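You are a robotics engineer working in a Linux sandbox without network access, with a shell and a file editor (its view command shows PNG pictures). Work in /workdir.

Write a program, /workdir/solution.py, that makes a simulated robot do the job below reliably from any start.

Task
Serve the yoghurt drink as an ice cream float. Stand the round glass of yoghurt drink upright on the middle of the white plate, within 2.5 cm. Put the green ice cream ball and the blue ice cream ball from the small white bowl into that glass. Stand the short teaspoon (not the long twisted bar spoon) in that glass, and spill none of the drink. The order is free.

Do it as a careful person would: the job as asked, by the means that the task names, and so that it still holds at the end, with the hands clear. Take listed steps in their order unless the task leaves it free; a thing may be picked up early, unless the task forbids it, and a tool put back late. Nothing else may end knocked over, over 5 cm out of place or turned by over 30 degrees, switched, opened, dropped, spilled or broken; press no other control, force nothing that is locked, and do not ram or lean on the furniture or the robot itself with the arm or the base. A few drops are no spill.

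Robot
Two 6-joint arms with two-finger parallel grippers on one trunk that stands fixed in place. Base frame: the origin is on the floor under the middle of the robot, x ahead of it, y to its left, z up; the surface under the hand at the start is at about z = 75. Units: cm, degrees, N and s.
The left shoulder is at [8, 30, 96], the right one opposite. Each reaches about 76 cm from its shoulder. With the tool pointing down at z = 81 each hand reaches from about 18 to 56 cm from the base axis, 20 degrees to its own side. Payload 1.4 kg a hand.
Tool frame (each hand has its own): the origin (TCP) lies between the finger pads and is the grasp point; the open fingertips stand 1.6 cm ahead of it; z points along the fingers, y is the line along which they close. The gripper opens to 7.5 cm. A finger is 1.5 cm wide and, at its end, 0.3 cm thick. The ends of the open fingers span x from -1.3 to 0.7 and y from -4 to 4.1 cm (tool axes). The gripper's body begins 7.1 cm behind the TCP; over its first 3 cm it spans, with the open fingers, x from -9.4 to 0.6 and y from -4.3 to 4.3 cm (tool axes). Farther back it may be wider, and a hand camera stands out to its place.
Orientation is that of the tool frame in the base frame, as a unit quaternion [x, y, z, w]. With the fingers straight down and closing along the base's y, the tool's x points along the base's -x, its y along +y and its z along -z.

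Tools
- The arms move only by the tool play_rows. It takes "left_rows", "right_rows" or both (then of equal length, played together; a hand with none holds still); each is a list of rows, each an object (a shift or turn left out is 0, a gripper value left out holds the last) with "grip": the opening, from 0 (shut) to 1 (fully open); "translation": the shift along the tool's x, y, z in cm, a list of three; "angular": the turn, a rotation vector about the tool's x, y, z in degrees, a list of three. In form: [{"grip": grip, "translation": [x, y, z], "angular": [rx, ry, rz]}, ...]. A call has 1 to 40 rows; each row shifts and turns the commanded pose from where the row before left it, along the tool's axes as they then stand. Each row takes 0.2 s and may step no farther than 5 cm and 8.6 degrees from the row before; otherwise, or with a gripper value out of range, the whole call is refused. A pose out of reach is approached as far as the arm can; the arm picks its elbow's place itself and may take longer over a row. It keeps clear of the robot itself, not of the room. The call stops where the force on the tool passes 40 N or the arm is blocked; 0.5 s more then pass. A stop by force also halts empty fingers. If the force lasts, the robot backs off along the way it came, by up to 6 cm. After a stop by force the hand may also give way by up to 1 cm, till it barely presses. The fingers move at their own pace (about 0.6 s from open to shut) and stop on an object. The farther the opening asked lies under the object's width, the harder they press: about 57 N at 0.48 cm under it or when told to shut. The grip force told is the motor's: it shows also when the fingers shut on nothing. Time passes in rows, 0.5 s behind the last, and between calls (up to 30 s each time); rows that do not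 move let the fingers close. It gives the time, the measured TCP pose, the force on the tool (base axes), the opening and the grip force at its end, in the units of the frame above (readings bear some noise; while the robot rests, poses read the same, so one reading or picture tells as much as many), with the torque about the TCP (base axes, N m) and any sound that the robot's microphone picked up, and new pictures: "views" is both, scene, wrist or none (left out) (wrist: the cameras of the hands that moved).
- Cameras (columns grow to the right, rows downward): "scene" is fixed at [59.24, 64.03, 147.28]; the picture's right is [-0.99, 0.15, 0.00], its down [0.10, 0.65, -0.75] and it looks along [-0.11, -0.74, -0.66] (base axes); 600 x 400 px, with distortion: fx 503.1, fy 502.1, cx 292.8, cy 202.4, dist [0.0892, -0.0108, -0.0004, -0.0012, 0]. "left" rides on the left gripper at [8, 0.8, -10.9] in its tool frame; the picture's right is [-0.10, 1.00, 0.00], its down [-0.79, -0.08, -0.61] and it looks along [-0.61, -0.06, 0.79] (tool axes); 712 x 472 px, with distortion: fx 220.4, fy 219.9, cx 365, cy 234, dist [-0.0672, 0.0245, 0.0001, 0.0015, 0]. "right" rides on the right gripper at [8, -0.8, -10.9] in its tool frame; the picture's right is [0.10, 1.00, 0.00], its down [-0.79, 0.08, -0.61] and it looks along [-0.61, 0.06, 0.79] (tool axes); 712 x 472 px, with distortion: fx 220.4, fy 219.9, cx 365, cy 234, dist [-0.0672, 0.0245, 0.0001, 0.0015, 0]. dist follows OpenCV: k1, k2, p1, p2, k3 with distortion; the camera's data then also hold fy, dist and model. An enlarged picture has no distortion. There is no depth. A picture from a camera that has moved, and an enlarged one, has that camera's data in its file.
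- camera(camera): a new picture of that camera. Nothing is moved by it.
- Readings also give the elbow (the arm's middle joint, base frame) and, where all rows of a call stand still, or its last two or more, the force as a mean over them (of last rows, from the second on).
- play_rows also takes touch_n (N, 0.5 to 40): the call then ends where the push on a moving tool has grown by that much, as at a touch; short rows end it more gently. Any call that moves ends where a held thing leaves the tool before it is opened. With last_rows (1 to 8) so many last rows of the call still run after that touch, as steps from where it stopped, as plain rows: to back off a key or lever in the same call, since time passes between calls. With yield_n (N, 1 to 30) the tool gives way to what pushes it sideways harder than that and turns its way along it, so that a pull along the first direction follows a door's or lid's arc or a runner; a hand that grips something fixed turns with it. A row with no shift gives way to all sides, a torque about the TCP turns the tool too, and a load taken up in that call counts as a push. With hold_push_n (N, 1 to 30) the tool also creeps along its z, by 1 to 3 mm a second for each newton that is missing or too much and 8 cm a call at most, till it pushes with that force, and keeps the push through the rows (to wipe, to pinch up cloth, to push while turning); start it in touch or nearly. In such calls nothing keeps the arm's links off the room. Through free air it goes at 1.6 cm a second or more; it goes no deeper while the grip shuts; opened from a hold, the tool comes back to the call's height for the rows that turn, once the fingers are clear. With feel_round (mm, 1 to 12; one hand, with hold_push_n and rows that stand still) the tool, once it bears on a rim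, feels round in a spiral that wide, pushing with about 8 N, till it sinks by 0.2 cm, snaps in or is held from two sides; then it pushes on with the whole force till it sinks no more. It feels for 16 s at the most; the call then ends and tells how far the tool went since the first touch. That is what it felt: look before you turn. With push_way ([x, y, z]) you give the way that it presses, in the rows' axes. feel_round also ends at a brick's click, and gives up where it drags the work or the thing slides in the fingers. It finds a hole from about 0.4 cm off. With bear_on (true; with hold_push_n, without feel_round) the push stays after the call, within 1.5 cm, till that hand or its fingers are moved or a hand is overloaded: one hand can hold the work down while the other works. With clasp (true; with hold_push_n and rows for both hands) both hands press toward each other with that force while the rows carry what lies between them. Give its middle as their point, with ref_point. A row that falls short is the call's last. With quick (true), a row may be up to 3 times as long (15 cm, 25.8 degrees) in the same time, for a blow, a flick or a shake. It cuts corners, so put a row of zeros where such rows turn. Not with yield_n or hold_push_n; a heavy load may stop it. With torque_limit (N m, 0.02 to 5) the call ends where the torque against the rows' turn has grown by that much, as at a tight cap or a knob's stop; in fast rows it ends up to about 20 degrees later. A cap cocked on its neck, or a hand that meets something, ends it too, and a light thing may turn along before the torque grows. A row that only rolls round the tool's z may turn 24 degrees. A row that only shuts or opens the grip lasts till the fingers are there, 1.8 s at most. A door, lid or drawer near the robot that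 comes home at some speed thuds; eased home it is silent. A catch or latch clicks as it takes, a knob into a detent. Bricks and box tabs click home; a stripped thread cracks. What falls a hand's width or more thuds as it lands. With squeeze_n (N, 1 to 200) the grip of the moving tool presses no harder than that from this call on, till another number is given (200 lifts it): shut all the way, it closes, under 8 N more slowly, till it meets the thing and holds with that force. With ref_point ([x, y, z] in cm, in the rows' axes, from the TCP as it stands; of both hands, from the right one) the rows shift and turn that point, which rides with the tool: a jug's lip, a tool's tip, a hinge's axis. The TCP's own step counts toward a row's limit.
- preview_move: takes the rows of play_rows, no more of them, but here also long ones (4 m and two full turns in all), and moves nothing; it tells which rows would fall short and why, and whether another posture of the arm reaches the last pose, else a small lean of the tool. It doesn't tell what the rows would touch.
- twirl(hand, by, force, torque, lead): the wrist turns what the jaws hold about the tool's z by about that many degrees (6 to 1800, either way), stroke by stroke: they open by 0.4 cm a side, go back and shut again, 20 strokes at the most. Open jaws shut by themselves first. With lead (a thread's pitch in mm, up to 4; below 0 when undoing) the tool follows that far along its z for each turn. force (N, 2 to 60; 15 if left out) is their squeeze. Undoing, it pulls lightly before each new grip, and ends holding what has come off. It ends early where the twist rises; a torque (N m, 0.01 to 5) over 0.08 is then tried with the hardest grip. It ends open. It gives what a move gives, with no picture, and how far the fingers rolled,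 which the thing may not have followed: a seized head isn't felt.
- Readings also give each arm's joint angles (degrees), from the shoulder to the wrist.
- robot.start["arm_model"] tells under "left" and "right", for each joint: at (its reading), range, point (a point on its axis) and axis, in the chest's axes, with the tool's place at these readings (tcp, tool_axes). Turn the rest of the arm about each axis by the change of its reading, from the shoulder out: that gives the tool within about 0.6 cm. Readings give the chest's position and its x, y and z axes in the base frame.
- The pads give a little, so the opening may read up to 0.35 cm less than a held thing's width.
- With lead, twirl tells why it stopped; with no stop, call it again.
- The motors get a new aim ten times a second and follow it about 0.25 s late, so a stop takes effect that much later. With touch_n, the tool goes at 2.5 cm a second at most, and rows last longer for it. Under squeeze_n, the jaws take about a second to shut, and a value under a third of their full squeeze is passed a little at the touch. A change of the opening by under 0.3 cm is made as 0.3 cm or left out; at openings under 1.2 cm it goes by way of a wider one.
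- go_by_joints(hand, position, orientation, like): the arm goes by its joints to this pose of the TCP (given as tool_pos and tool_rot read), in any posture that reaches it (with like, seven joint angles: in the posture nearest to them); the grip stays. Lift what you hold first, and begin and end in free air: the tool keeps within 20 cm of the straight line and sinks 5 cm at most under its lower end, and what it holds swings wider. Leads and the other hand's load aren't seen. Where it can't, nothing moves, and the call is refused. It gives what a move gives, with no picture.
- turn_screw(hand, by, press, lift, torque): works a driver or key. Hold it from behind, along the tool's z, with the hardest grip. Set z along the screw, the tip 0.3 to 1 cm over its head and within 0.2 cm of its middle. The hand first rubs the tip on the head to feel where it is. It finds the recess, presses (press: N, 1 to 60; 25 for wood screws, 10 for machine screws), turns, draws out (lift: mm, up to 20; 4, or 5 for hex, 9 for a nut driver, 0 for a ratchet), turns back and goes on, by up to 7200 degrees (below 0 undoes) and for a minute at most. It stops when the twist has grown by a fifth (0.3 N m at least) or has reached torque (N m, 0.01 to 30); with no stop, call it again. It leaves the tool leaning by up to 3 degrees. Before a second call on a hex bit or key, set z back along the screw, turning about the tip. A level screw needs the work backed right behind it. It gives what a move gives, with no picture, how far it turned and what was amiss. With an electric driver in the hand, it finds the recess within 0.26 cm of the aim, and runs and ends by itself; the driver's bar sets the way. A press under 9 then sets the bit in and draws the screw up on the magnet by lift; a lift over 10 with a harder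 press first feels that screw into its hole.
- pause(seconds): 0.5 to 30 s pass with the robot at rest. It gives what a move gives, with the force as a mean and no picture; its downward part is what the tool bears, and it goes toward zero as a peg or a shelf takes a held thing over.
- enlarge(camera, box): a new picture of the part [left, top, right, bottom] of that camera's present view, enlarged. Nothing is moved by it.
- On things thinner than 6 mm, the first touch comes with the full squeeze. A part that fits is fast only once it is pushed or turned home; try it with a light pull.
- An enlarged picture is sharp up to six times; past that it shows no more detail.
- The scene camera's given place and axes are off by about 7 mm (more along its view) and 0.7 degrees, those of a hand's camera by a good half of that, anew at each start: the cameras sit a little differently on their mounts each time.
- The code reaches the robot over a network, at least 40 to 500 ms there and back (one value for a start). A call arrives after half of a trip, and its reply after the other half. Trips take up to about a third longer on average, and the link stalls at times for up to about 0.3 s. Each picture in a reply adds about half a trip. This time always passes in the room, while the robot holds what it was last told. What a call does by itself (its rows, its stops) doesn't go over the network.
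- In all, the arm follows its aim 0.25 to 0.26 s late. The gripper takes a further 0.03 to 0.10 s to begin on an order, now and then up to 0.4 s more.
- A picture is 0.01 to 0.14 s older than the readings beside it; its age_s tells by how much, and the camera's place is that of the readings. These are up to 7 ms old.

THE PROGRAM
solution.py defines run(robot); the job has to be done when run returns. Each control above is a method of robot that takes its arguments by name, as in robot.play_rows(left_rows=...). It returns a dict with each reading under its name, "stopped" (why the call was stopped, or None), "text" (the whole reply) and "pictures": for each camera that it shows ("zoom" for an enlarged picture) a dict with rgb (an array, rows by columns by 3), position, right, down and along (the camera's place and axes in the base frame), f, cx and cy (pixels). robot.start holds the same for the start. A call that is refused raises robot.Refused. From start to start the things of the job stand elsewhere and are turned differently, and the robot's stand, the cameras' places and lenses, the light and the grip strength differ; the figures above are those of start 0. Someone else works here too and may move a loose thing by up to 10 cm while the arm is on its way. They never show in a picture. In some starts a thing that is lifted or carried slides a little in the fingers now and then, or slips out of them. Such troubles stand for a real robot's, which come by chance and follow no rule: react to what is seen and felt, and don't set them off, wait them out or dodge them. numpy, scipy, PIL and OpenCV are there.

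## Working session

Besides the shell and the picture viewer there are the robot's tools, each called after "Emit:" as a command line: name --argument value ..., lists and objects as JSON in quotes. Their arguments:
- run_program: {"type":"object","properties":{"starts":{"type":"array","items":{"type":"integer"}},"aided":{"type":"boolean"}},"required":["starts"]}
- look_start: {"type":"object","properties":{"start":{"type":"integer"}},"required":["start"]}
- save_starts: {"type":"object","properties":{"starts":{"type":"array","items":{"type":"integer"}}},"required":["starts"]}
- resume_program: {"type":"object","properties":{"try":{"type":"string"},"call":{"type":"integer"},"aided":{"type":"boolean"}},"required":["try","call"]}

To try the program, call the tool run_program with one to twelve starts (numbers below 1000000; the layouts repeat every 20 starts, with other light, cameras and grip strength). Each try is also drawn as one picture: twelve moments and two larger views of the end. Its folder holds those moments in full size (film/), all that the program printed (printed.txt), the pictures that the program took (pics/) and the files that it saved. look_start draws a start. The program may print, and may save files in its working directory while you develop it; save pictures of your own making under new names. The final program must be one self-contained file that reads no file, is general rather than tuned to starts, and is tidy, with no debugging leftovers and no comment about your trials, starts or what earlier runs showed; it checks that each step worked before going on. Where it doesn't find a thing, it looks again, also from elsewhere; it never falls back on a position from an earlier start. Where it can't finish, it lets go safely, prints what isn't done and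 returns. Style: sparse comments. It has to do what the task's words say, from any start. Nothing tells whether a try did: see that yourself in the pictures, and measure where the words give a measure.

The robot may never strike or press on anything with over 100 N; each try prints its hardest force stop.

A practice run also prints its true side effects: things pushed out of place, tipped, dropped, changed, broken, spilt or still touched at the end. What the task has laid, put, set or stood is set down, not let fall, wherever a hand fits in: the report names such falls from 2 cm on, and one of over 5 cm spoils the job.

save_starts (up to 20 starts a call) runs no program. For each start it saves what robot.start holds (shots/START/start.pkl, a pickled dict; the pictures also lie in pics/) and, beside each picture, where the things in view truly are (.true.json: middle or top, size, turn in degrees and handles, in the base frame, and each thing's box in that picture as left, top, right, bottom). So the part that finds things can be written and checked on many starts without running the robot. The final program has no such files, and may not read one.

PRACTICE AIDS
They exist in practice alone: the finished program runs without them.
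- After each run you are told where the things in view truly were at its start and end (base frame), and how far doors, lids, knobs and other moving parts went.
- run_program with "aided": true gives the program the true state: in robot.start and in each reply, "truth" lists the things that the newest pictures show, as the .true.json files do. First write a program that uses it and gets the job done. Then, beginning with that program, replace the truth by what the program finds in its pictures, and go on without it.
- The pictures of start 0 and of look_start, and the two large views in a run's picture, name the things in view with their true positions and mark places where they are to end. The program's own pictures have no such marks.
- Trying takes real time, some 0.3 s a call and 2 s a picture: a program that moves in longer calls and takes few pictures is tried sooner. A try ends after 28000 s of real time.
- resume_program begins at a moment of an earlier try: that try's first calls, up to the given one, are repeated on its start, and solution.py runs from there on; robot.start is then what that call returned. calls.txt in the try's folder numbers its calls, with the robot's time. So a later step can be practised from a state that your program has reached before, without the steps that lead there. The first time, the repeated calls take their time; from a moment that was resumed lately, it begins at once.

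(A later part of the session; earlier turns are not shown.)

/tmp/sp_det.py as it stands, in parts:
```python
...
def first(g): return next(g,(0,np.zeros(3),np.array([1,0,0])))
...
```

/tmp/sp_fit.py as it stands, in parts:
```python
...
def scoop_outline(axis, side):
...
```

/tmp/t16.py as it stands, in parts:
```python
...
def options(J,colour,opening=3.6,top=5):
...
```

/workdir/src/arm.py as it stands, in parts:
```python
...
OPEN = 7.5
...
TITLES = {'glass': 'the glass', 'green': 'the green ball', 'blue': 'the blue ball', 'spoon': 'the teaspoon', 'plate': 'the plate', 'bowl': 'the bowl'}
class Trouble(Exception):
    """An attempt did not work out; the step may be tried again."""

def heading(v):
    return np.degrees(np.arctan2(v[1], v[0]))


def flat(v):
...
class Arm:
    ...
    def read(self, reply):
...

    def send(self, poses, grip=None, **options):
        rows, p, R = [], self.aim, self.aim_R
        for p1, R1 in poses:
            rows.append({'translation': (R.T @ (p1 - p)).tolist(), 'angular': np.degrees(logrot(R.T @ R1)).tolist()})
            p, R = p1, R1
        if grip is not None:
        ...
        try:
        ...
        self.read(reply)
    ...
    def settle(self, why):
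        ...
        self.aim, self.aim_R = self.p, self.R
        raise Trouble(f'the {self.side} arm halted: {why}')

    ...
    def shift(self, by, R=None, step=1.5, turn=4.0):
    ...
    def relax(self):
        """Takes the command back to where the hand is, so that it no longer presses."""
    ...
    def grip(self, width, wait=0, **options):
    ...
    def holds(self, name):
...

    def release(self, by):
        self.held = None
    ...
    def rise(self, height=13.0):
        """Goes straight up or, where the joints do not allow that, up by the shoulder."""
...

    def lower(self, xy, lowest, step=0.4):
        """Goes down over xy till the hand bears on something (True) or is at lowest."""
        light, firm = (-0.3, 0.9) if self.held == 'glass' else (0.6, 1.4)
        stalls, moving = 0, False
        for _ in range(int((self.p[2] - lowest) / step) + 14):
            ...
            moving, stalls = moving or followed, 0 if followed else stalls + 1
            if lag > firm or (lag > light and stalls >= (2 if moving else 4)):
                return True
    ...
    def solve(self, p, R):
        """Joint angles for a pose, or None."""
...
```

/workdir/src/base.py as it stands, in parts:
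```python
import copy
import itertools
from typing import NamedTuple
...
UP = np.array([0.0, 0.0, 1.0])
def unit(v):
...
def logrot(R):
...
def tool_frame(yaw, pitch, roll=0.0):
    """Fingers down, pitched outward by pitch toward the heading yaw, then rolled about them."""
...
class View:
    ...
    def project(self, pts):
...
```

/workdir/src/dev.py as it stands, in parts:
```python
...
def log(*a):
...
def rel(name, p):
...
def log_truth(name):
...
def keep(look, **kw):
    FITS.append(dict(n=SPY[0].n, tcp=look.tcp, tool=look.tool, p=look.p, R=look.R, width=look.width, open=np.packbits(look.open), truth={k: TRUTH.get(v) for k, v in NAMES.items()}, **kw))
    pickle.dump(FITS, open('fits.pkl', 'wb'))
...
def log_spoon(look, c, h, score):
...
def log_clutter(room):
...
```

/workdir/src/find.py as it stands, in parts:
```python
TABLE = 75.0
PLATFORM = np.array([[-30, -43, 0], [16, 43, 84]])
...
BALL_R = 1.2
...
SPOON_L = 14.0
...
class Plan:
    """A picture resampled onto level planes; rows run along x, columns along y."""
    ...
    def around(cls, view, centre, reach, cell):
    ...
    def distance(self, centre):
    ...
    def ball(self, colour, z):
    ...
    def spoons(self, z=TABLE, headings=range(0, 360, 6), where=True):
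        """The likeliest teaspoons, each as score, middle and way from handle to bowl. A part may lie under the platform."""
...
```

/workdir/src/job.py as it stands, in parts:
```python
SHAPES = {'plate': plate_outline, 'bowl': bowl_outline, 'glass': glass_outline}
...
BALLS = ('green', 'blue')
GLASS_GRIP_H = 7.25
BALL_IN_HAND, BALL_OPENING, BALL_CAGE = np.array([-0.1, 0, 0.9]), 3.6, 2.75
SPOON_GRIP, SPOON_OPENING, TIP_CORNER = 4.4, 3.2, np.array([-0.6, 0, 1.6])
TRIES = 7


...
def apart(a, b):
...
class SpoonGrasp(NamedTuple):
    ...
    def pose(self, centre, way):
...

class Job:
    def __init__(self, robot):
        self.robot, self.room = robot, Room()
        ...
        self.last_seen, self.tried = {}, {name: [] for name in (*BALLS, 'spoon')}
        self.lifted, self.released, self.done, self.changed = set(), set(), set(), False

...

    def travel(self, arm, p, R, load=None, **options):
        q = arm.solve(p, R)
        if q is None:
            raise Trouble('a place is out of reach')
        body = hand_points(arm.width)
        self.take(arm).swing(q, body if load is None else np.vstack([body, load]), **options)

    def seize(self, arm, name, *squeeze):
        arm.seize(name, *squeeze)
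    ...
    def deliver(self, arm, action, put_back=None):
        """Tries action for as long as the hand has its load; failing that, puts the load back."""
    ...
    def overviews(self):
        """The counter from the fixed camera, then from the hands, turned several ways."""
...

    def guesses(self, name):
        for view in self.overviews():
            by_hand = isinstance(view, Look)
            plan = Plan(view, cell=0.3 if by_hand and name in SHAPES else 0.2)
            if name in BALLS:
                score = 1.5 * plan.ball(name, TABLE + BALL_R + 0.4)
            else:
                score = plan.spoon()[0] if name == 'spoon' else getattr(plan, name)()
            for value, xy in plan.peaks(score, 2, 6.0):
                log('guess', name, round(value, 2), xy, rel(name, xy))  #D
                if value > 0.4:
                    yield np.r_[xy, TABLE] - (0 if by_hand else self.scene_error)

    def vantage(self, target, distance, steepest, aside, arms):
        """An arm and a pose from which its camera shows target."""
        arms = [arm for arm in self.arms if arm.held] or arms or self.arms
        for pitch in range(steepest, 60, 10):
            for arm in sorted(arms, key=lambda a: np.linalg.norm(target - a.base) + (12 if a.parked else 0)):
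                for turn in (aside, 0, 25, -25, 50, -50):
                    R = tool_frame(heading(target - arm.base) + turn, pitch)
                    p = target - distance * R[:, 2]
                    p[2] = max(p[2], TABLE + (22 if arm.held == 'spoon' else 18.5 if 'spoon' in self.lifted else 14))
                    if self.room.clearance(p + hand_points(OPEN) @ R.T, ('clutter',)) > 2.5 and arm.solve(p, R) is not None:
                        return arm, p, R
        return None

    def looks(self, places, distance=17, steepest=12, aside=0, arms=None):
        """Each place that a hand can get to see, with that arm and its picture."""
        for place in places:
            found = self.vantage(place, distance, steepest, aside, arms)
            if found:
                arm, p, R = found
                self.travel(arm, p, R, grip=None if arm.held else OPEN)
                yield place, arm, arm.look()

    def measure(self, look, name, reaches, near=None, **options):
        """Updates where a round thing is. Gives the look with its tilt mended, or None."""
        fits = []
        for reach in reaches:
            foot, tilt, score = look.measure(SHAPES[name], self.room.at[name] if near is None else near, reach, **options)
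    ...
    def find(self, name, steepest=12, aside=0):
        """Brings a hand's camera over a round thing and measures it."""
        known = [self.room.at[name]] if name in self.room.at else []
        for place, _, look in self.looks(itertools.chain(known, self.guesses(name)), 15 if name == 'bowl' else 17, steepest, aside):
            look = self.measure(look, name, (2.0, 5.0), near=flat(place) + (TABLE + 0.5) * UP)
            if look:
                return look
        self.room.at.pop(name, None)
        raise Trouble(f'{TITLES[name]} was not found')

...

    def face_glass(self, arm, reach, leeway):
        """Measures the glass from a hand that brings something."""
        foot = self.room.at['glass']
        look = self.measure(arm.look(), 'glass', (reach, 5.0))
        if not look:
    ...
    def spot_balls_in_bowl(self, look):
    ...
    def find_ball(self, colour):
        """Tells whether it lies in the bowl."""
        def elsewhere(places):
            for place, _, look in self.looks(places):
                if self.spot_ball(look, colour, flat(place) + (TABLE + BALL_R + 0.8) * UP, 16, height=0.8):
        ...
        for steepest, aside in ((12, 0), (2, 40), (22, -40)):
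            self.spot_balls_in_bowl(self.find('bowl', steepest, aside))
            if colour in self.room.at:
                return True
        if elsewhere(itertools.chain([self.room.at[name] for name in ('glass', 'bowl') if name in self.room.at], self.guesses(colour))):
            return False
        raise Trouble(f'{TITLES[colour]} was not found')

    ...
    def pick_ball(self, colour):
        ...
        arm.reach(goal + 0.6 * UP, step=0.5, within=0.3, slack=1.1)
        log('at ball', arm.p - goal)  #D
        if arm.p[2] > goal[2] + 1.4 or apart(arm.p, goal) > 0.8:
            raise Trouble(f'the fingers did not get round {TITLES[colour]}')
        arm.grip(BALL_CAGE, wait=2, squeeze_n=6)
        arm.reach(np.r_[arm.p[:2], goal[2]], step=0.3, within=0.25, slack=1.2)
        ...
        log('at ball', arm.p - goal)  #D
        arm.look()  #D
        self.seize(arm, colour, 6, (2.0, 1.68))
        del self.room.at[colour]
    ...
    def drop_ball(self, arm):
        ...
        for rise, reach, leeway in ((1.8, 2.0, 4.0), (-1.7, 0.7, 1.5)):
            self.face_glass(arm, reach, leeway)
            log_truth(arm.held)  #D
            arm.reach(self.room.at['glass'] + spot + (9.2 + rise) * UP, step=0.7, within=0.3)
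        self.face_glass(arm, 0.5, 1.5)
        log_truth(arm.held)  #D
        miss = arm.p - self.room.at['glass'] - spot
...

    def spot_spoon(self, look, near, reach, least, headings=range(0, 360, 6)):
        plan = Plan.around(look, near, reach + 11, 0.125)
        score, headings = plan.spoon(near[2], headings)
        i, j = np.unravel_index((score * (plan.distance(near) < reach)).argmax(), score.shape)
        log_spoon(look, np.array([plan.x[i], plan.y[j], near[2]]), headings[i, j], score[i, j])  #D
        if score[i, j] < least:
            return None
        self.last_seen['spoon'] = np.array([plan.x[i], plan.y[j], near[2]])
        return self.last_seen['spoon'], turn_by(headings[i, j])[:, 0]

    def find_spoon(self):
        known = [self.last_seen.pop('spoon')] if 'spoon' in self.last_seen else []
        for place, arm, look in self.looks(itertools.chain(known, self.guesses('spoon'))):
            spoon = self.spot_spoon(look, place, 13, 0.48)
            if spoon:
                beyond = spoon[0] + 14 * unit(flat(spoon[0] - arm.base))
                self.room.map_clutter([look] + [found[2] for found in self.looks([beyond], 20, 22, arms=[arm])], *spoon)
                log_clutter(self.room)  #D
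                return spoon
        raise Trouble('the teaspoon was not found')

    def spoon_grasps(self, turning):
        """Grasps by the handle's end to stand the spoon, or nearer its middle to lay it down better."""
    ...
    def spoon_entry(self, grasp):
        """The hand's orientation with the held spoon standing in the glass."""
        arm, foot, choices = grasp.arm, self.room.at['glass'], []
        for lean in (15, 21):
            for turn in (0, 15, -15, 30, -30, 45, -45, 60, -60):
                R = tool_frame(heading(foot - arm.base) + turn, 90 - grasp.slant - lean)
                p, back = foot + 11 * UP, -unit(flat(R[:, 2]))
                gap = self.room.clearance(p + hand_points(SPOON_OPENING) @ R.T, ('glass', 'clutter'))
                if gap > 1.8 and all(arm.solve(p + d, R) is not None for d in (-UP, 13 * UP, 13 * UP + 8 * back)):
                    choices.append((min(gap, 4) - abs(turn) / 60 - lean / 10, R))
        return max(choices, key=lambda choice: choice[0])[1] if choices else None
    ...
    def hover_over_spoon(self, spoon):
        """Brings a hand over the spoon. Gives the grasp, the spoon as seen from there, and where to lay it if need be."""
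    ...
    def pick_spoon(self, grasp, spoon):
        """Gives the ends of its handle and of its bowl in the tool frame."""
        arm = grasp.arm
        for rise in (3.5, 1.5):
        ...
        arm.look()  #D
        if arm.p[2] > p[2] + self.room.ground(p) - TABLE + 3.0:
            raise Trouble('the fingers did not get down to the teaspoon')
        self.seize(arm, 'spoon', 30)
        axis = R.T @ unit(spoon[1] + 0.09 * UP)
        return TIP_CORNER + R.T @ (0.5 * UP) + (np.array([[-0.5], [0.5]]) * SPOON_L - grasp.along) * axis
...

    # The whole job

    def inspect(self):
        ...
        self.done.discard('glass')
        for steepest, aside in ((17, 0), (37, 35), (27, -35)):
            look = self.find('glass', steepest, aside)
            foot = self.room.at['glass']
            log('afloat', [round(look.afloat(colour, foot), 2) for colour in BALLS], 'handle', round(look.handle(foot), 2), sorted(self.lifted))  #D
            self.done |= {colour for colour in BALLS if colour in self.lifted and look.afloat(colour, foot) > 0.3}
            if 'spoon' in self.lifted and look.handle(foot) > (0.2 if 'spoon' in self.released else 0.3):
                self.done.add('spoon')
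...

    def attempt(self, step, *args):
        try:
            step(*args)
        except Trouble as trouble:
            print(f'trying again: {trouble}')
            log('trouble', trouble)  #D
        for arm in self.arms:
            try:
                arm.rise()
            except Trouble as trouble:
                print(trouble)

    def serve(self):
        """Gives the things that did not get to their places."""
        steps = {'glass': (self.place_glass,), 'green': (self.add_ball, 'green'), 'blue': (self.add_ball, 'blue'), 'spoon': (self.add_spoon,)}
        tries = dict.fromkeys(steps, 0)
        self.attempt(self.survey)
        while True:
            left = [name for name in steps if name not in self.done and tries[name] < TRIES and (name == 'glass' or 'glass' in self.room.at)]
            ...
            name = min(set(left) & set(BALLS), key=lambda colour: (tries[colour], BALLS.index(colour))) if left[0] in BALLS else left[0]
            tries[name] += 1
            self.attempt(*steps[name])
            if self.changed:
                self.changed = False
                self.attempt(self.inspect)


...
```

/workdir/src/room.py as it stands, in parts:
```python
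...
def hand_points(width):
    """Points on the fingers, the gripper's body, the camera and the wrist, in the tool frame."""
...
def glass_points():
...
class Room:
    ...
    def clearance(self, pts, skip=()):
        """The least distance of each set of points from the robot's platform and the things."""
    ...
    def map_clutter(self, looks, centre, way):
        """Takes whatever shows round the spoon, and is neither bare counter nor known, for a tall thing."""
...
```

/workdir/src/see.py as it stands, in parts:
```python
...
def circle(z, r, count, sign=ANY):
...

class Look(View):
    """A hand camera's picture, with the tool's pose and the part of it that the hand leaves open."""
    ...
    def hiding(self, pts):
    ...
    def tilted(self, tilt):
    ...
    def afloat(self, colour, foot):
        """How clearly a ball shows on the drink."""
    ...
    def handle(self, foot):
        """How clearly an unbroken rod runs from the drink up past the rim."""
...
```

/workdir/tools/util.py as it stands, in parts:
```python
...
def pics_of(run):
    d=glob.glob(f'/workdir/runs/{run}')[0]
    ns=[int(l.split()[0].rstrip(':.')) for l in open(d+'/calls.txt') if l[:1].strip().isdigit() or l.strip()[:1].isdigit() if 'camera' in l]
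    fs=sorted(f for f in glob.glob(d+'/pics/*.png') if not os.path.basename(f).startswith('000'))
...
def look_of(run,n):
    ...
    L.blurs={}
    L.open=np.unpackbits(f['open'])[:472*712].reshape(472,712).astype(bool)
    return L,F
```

```bash
cd /workdir && python3 - <<'EOF'
def sub(s, old, new, count=1):
    assert s.count(old) >= 1, old
    assert count != 1 or s.count(old) == 1, ('many', old)
    return s.replace(old, new)

s=open('src/see.py').read()
s=sub(s,'''class Look(View):''','''def scoop_outline(axis, side):
    """The rim of the teaspoon's bowl, round its middle."""
    rows = circle(0, 1, 70)
    u, v = rows[:, :2].T
    pts = np.outer(2.15 * u, axis) + np.outer(1.4 * v * (1 - 0.12 * u), side)
    rows[:, :9] = np.c_[pts, unit(np.roll(pts, -1, 0) - np.roll(pts, 1, 0)), unit(pts)]
    return lambda eye: rows


class Look(View):''')
open('src/see.py','w').write(s)

s=open('src/arm.py').read()
s=sub(s,'''def heading(v):''','''class Halted(Trouble):
    """The robot ended a move early."""


class Missing(Trouble):
    """A thing shows nowhere."""


def heading(v):''')
s=sub(s,"raise Trouble(f'the {self.side} arm halted: {why}')","raise Halted(f'the {self.side} arm halted: {why}')")
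s=sub(s,'''    def send(self, poses''','''    def close_up(self, look, pts):
        """The part of the last look that shows pts, enlarged."""
        px, size = look.project(pts), np.array(look.rgb.shape[1::-1])
        half = np.minimum((np.ptp(px, axis=0) / size).max().clip(0.17) * size / 2, size / 2 - 1)
        middle = ((px.min(0) + px.max(0)) / 2).clip(half, size - 1 - half)
        reply = self.robot.enlarge(camera=self.side, box=np.r_[middle - half, middle + half].astype(int).tolist())
        return Look(reply['pictures']['zoom'], self.mount, self.width).tilted(logrot(look.tool @ self.R.T)[:2])

    def send(self, poses''')
old=s[s.index("    def seize("):s.index("    def release(")]
s=sub(s,old,'''    def seize(self, name, squeeze, width=0):
        """A halt while the fingers close tells nothing; their readings afterwards do."""
        before = self.width
        with contextlib.suppress(Halted):
            self.grip(width, wait=5, squeeze_n=squeeze)
        if not self.holds(name):
            self.grip(before, wait=2)
            raise Trouble(f'{TITLES[name]} was missed')
        self.held, self.took = name, (self.p, self.R)

''')
s=sub(s,'''    def lower(self, xy, lowest, step=0.4):
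        """Goes down over xy till the hand bears on something (True) or is at lowest."""
        light, firm = (-0.3, 0.9) if self.held == 'glass' else (0.6, 1.4)
''','''    def lower(self, xy, lowest, step=0.4, gently=False):
        """Goes down over xy till the hand bears on something (True) or is at lowest."""
        light, firm = (-0.3, 0.9) if self.held == 'glass' or gently else (0.6, 1.4)
''')
s=sub(s,"stalls >= (2 if moving else 4)","stalls >= (4 if not moving else 1 if gently else 2)")
open('src/arm.py','w').write(s)

s=open('src/base.py').read()
s=sub(s,"import copy\n","import contextlib\nimport copy\n")
open('src/base.py','w').write(s)

s=open('src/job.py').read()
s=sub(s,"BALL_IN_HAND, BALL_OPENING, BALL_CAGE = np.array([-0.1, 0, 0.9]), 3.6, 2.75\n",
 "BALL_IN_HAND, BALL_OPENING, BALL_CAGE, BALL_PINCH = np.array([-0.1, 0, 0.9]), 3.6, 2.75, 1.96\n")
s=sub(s,"TRIES = 7\n","SPOON_DROOP, NO_LIMIT, TRIES = 4, 200, 7\n")
s=sub(s,'''class Job:
''','''class HeldSpoon:
    """The gripped point, the way to its bowl and its tip, in the tool frame."""

    def __init__(self, grasp):
        slant = np.radians(grasp.slant + SPOON_DROOP)
        self.grasp, self.arm, self.grip = grasp, grasp.arm, TIP_CORNER + [0.2, 0, -0.45]
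        self.axis = np.array([grasp.sense * np.cos(slant), 0, np.sin(slant)])
        self.tip = self.grip + (SPOON_L / 2 - grasp.along) * self.axis

    def ends(self):
        return np.array([self.tip - SPOON_L * self.axis, self.tip])

    def look(self):
        """Measures the spoon's bowl in a new picture. Gives the picture with the spoon left out."""
        look, axis, scoop = self.arm.look(), self.axis, self.tip - 2.0 * self.axis
        for reach in (1.0, 0.5):
            outline = scoop_outline(look.tool @ axis, look.tool[:, 1])
            seen, _, score = look.measure(outline, look.tcp + look.tool @ scoop, reach, height=reach, lean=0.01)
            scoop = look.tool.T @ (seen - look.tcp)
            axis = unit(scoop - self.grip)
        log('scoop', round(score, 2), scoop + 2.0 * axis, 'was', self.tip)  #D
        if score > 0.63:
            self.axis, self.tip = axis, scoop + 2.0 * axis
        tip, way = look.tcp + look.tool @ self.tip, look.tool @ self.axis
        rim = scoop_outline(1.15 * way, 1.25 * look.tool[:, 1])(None)[:, :3]
        return look.hiding(tip - 2.1 * way + rim).hiding(tip - np.outer([4, 4, 12, 12], way) + np.outer([.5, -.5, .6, -.6], look.tool[:, 1]))


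class Job:
''')
s=sub(s,"self.lifted, self.released, self.done, self.changed = set(), set(), set(), False",
 "self.lifted, self.done, self.changed, self.dipped = set(), set(), False, False\n        self.sides = itertools.cycle([(37, 35), (27, -35), (7, 50), (45, -10)])")
s=sub(s,'''    def travel(self, arm, p, R, load=None, **options):
        q = arm.solve(p, R)
        if q is None:
            raise Trouble('a place is out of reach')
        body = hand_points(arm.width)
''','''    def travel(self, arm, p, R, load=None, **options):
        q = arm.solve(p, R)
        if q is None:
            raise Trouble('a place is out of reach')
        if not arm.held:
            options['squeeze_n'] = NO_LIMIT
        body = hand_points(arm.width)
''')
old=s[s.index("    def guesses("):s.index("    def measure(")]
s=sub(s,old,'''    def guesses(self, name):
        """Places that may hold a thing, each with whether it clearly does."""
        for view in self.overviews():
            by_hand = isinstance(view, Look)
            plan = Plan(view, cell=0.3 if by_hand and name in SHAPES else 0.2)
            if name == 'spoon':
                peaks = [(score - 0.05, centre[:2]) for score, centre, _ in plan.spoons()][:2]
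            else:
                peaks = plan.peaks(1.5 * plan.ball(name, TABLE + BALL_R + 0.4) if name in BALLS else getattr(plan, name)(), 2, 6.0)
            for value, xy in peaks:
                log('guess', name, round(value, 2), xy, rel(name, xy))  #D
                if value > 0.4:
                    yield np.r_[xy, TABLE] - (0 if by_hand else self.scene_error), value > 0.55

    def vantage(self, target, distance, height, steepest, aside, arms):
        """An arm and a pose from which its camera shows target, if need be from beyond the platform's edge."""
        arms = [arm for arm in self.arms if arm.held] or arms or self.arms
        arms = sorted(arms, key=lambda a: np.linalg.norm(target - a.base) + (12 if a.parked else 0))
        for past, pitch, arm in itertools.product((min(PLATFORM[1, 0] + 6, target[0] + 1), -np.inf), range(steepest, 60, 10), arms):
            for turn in (aside, 0, 25, -25, 50, -50, 75, -75):
                R = tool_frame(heading(target - arm.base) + turn, pitch)
                p = target - distance * R[:, 2]
                p[2] = max(p[2], TABLE + max(height, 22 if arm.held == 'spoon' else 18.5 if 'spoon' in self.lifted else 0))
                sight = p + R @ arm.mount['p'] - target
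                if (target[0] + sight[0] * (PLATFORM[1, 2] - target[2]) / sight[2] > past
                        and self.room.clearance(p + hand_points(OPEN) @ R.T, ('clutter',)) > 2.5 and arm.solve(p, R) is not None):
                    return arm, p, R
        return None

    def looks(self, places, name=None, distance=17, steepest=12, aside=0, arms=None):
        """Each of the places, then of the guesses at name, with an arm and its picture. Over a doubtful place the hand stays high."""
        for place, clear in itertools.chain(((place, True) for place in places), self.guesses(name) if name else ()):
            found = self.vantage(place, distance if clear else 26, 14 if clear else 26, steepest, aside, arms)
            if found:
                arm, p, R = found
                self.travel(arm, p, R, grip=None if arm.held else OPEN)
                yield place, arm, arm.look()

''')
s=sub(s,'''        for place, _, look in self.looks(itertools.chain(known, self.guesses(name)), 15 if name == 'bowl' else 17, steepest, aside):
            look = self.measure(look, name, (2.0, 5.0), near=flat(place) + (TABLE + 0.5) * UP)
            if look:
                return look
        self.room.at.pop(name, None)
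        raise Trouble(f'{TITLES[name]} was not found')''','''        for place, arm, look in self.looks(known, name, 15 if name == 'bowl' else 17, steepest, aside):
            look = self.measure(look, name, (2.0, 5.0), near=flat(place) + (TABLE + 0.5) * UP)
            if look:
                return arm, look
        self.room.at.pop(name, None)
        raise Missing(f'{TITLES[name]} was not found')''')
s=sub(s,'''    def face_glass(self, arm, reach, leeway):
        """Measures the glass from a hand that brings something."""
        foot = self.room.at['glass']
        look = self.measure(arm.look(), 'glass', (reach, 5.0))''','''    def face_glass(self, arm, look, reach, leeway):
        """Measures the glass from a hand that brings something."""
        foot = self.room.at['glass']
        look = self.measure(look, 'glass', (reach, 5.0))''')
s=sub(s,'''        def elsewhere(places):
            for place, _, look in self.looks(places):''','''        def elsewhere(places, name=None):
            for place, _, look in self.looks(places, name):''')
s=sub(s,"self.spot_balls_in_bowl(self.find('bowl', steepest, aside))","self.spot_balls_in_bowl(self.find('bowl', steepest, aside)[1])")
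s=sub(s,'''        if elsewhere(itertools.chain([self.room.at[name] for name in ('glass', 'bowl') if name in self.room.at], self.guesses(colour))):
            return False
        raise Trouble(f'{TITLES[colour]} was not found')''','''        if elsewhere([self.room.at[name] for name in ('glass', 'bowl') if name in self.room.at], colour):
            return False
        raise Missing(f'{TITLES[colour]} was not found')''')
s=sub(s,"arm.grip(BALL_CAGE, wait=2, squeeze_n=6)","arm.grip(BALL_CAGE, wait=1)")
s=sub(s,"self.seize(arm, colour, 6, (2.0, 1.68))","self.seize(arm, colour, NO_LIMIT, BALL_PINCH)")
s=sub(s,'''        log('at ball', arm.p - goal)  #D
        arm.look()  #D
''','''        log('at ball', arm.p - goal)  #D
''')
s=sub(s,"            self.face_glass(arm, reach, leeway)\n","            self.face_glass(arm, arm.look(), reach, leeway)\n")
s=sub(s,"        self.face_glass(arm, 0.5, 1.5)\n","        self.face_glass(arm, arm.look(), 0.5, 1.5)\n")
old=s[s.index("    def spot_spoon("):s.index("    def spoon_grasps(")]
s=sub(s,old,'''    def spot_spoon(self, look, near, reach, least, headings=range(0, 360, 6)):
        plan = Plan.around(look, near, reach + 11, 0.125)
        for score, centre, way in plan.spoons(near[2], headings, plan.distance(near) < reach):
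            log_spoon(look, centre, heading(way), score)  #D
            if score > least:
                self.last_seen['spoon'] = centre
                return centre, way
        return None

    def find_spoon(self):
        known = [self.last_seen.pop('spoon')] if 'spoon' in self.last_seen else []
        for place, arm, look in self.looks(known, 'spoon'):
            spoon = self.spot_spoon(look, place, 13, 0.48)
            if spoon:
                beyond = spoon[0] + 14 * unit(flat(spoon[0] - arm.base))
                self.room.map_clutter([look] + [found[2] for found in self.looks([beyond], None, 20, 22, arms=[arm])], *spoon)
                log_clutter(self.room)  #D
                return spoon
        raise Missing('the teaspoon was not found')

''')
s=sub(s,'''        for lean in (15, 21):
            for turn in (0, 15, -15, 30, -30, 45, -45, 60, -60):
                R = tool_frame(heading(foot - arm.base) + turn, 90 - grasp.slant - lean)
''','''        for lean in (13, 18, 22):
            for turn in (0, 15, -15, 30, -30, 45, -45, 60, -60):
                pitch = 90 - grasp.slant - SPOON_DROOP - lean
                R = tool_frame(heading(foot - arm.base) + turn, pitch)
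''')
s=sub(s,"choices.append((min(gap, 4) - abs(turn) / 60 - lean / 10, R))","choices.append((min(gap, 4) - abs(turn) / 60 - abs(pitch - 48) / 10, R))")
s=sub(s,'''        """Gives the ends of its handle and of its bowl in the tool frame."""
''','')
s=sub(s,'''        arm.look()  #D
        if arm.p[2] > p[2] + self.room.ground''','''        if arm.p[2] > p[2] + self.room.ground''')
old=s[s.index("        axis = R.T @ unit(spoon[1] + 0.09 * UP)"):s.index("    # The whole job")]
s=sub(s,old,'''        return HeldSpoon(grasp)

    def lift_spoon(self, held, height):
        """Draws it out from under the robot's platform first."""
        arm = held.arm
        under = PLATFORM[1, 0] + 2.5 - (arm.p + held.ends() @ arm.R.T)[:, 0].min()
        if under > 0 and arm.p[2] < PLATFORM[1, 2]:
            arm.shift([under, 0, 2.0], step=0.8)
        arm.rise(height)

    def lay_spoon(self, held, place):
        arm, (p, R) = held.arm, held.grasp.pose(*place)
        self.lift_spoon(held, 6.0)
        arm.shift(p + 4 * UP - arm.p, R, turn=5.0)
        arm.shift(-2 * UP, step=1.0)
        arm.lower(p, p[2] - 2.0)
        arm.relax()
        arm.release(SPOON_OPENING)
        self.last_seen['spoon'] = place[0]
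        arm.rise()

    def stand_spoon(self, held):
        arm, entry = held.arm, self.spoon_entry(held.grasp)
        self.lift_spoon(held, 14 if arm.R[2, 2] < -0.85 else 24)
        if entry is None:
            raise Trouble('the glass is out of reach')
        back = -unit(flat(entry[:, 2]))
        self.travel(arm, self.room.at['glass'] + 11.5 * UP + 8 * back - entry @ held.tip, entry, load=held.ends(), step=2.0)
        for behind, reach, leeway in ((4.0, 2.0, 4.0), (0.2, 1.0, 1.5)):
            look = self.face_glass(arm, held.look(), reach, leeway)
            log_truth('spoon')  #D
            goal = self.room.at['glass'] + behind * back - look.tool @ held.tip
            arm.reach(goal + 11.0 * UP, step=1.0, within=0.3)
        if arm.lower(goal, goal[2] + 7.2, step=0.7):
            raise Trouble('it met the rim')
        look = self.face_glass(arm, held.look(), 0.7, 1.5)
        log_truth('spoon')  #D
        goal = self.room.at['glass'] + 0.9 * back - look.tool @ held.tip
        if apart(goal, arm.p) > 2.8:
            raise Trouble('it is not in the mouth of the glass')
        self.dipped = True
        arm.shift(goal + 2.6 * UP - arm.p, step=0.5)
        touched = arm.lower(goal, goal[2] + 0.4, step=0.45, gently=True)
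        log('spoon in', touched, arm.p - goal)  #D
        if arm.p[2] > goal[2] + 3.0:
            raise Trouble('it did not reach the bottom')
        arm.look()  #D
        log_truth('spoon')  #D
        arm.release(2.3)
        arm.shift(2.5 * back + 3.5 * UP, step=0.7)
        arm.shift(2 * back + (TABLE + 19 - arm.p[2]) * UP)

    def add_spoon(self):
        for _ in range(2):
            grasp, spoon, place = self.hover_over_spoon(self.find_spoon())
            self.tried['spoon'].append(grasp)
            held = self.pick_spoon(grasp, spoon)
            self.tried['spoon'].clear()
            self.dipped = False
            if place is None:
                return self.deliver(held.arm, lambda: self.stand_spoon(held))
            self.deliver(held.arm, lambda: self.lay_spoon(held, place))

''')
s=sub(s,'''        for steepest, aside in ((17, 0), (37, 35), (27, -35)):
            look = self.find('glass', steepest, aside)
            foot = self.room.at['glass']
''','''        for steepest, aside in ((17, 0), next(self.sides), next(self.sides)):
            arm, look = self.find('glass', steepest, aside)
            foot = self.room.at['glass']
            near = arm.close_up(look, foot + np.vstack([circle(2, 4.5, 12), circle(14, 5, 12)])[:, :3])
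            keep(near, name='near', foot=foot, tilt=(0, 0), score=1, px=near.project(foot + glass_points()))  #D
            log('near', [round(near.afloat(colour, foot), 2) for colour in BALLS], 'handle', round(near.handle(foot), 2))  #D
''')
s=sub(s,"(0.2 if 'spoon' in self.released else 0.3)","(0.2 if self.dipped else 0.3)")
old=s[s.index("    def attempt("):s.index("    def serve(")]
s=sub(s,old,'''    def attempt(self, step, *args):
        """Gives the number of tries that it counts for."""
        cost = 1
        try:
            step(*args)
        except Trouble as trouble:
            print(f'trying again: {trouble}')
            log('trouble', trouble)  #D
            if isinstance(trouble, Missing):
                cost, self.changed = 3, bool(self.lifted)
        for arm in self.arms:
            try:
                arm.rise()
            except Trouble as trouble:
                print(trouble)
        return cost

''')
s=sub(s,'''            tries[name] += 1
            self.attempt(*steps[name])
            if self.changed:
                self.changed = False
                self.attempt(self.inspect)
''','''            tries[name] += self.attempt(*steps[name])
            if self.changed:
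                self.attempt(self.inspect)
                self.changed = False
''')
open('src/job.py','w').write(s)
s=open('src/dev.py').read()
s=sub(s,"open=np.packbits(look.open),","open=np.packbits(look.open), shape=look.open.shape,")
open('src/dev.py','w').write(s)
s=open('tools/util.py').read()
s=sub(s,"if 'camera' in l]","if 'camera' in l or 'enlarge' in l]")
s=sub(s,"L.open=np.unpackbits(f['open'])[:472*712].reshape(472,712).astype(bool)","h,w=f.get('shape',(472,712)); L.open=np.unpackbits(f['open'])[:h*w].reshape(h,w).astype(bool)")
open('tools/util.py','w').write(s)
EOF
./build.sh; cat /tmp/t8.py | head -50
```

```text
1617 ../solution.py
import sys; sys.path.insert(0,'/workdir/tools')
import util
from util import *
import time
mods('base','find','fit','see','arm','room','job')
MSG=[]
util.log=lambda *a: MSG.append(' '.join(str(x) for x in a))
class Fake: pass
for s in range(int(sys.argv[1]),20,2):
    st=pickle.load(open(f'/workdir/shots/{s}/start.pkl','rb')); T={}
    for k in (s,s+20,s+40):
        for n,t in truth(k).items(): T.setdefault(n,t)
    r=Fake(); r.start=st; J=Job(r); t0=time.time(); MSG.clear()
    J.arms[1].parked=True
    at=J.room.at
    for n,m in (('plate','side plate'),('bowl','small bowl')): at[n]=np.r_[T[m]['centre'][:2],75.]
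    at['glass']=at['plate']+0.6*UP
    for c in ('green','blue'): at[c]=np.array(T[c+' ice cream ball']['centre'],float)
    t1=time.time()
    for c in ('green','blue'):
        J.ball_grasp(c); del at[c]
    t2=time.time()
    t=T['teaspoon']; c=np.r_[t['centre'][:2],75.]; w=rotvec(np.radians(t['yaw'])*UP)[:,0]
    g=np.arange(-26,26,0.25); m=np.array(T['mug']['centre'][:2])
    d=np.hypot(g[:,None]+c[0]-m[0],g[None]+c[1]-m[1])-5.0
    for k,v in T.items():
        if 'opened yog' in k: d=np.minimum(d,np.hypot(g[:,None]+c[0]-v['centre'][0],g[None]+c[1]-v['centre'][1])-3.5)
    J.room.clutter=(c[:2]-26,0.25,d.clip(0))
    J.arms[0].parked=np.linalg.norm(c-J.arms[0].base)-12>np.linalg.norm(c-J.arms[1].base)+0; J.arms[1].parked=not J.arms[0].parked
    J.travel=lambda *a,**k: None; J.track_spoon=lambda arm,sp,*a: sp
    try:
        grasp,sp,place=J.hover_over_spoon((c,w))
        if place: 
            MSG[-1]=MSG[-1][:MSG[-1].index('True')]+f'TURN {heading(w):.0f}->{heading(place[1]):.0f} by {place[0]-c}'
            J.hover_over_spoon(place)
    except Trouble as e: MSG.append(str(e))
    print(s,f't {t2-t1:.1f} {time.time()-t2:.1f}','::',' ; '.join(m.replace('ball grasp','').replace('spoon plan','SP') for m in MSG),flush=True)
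```

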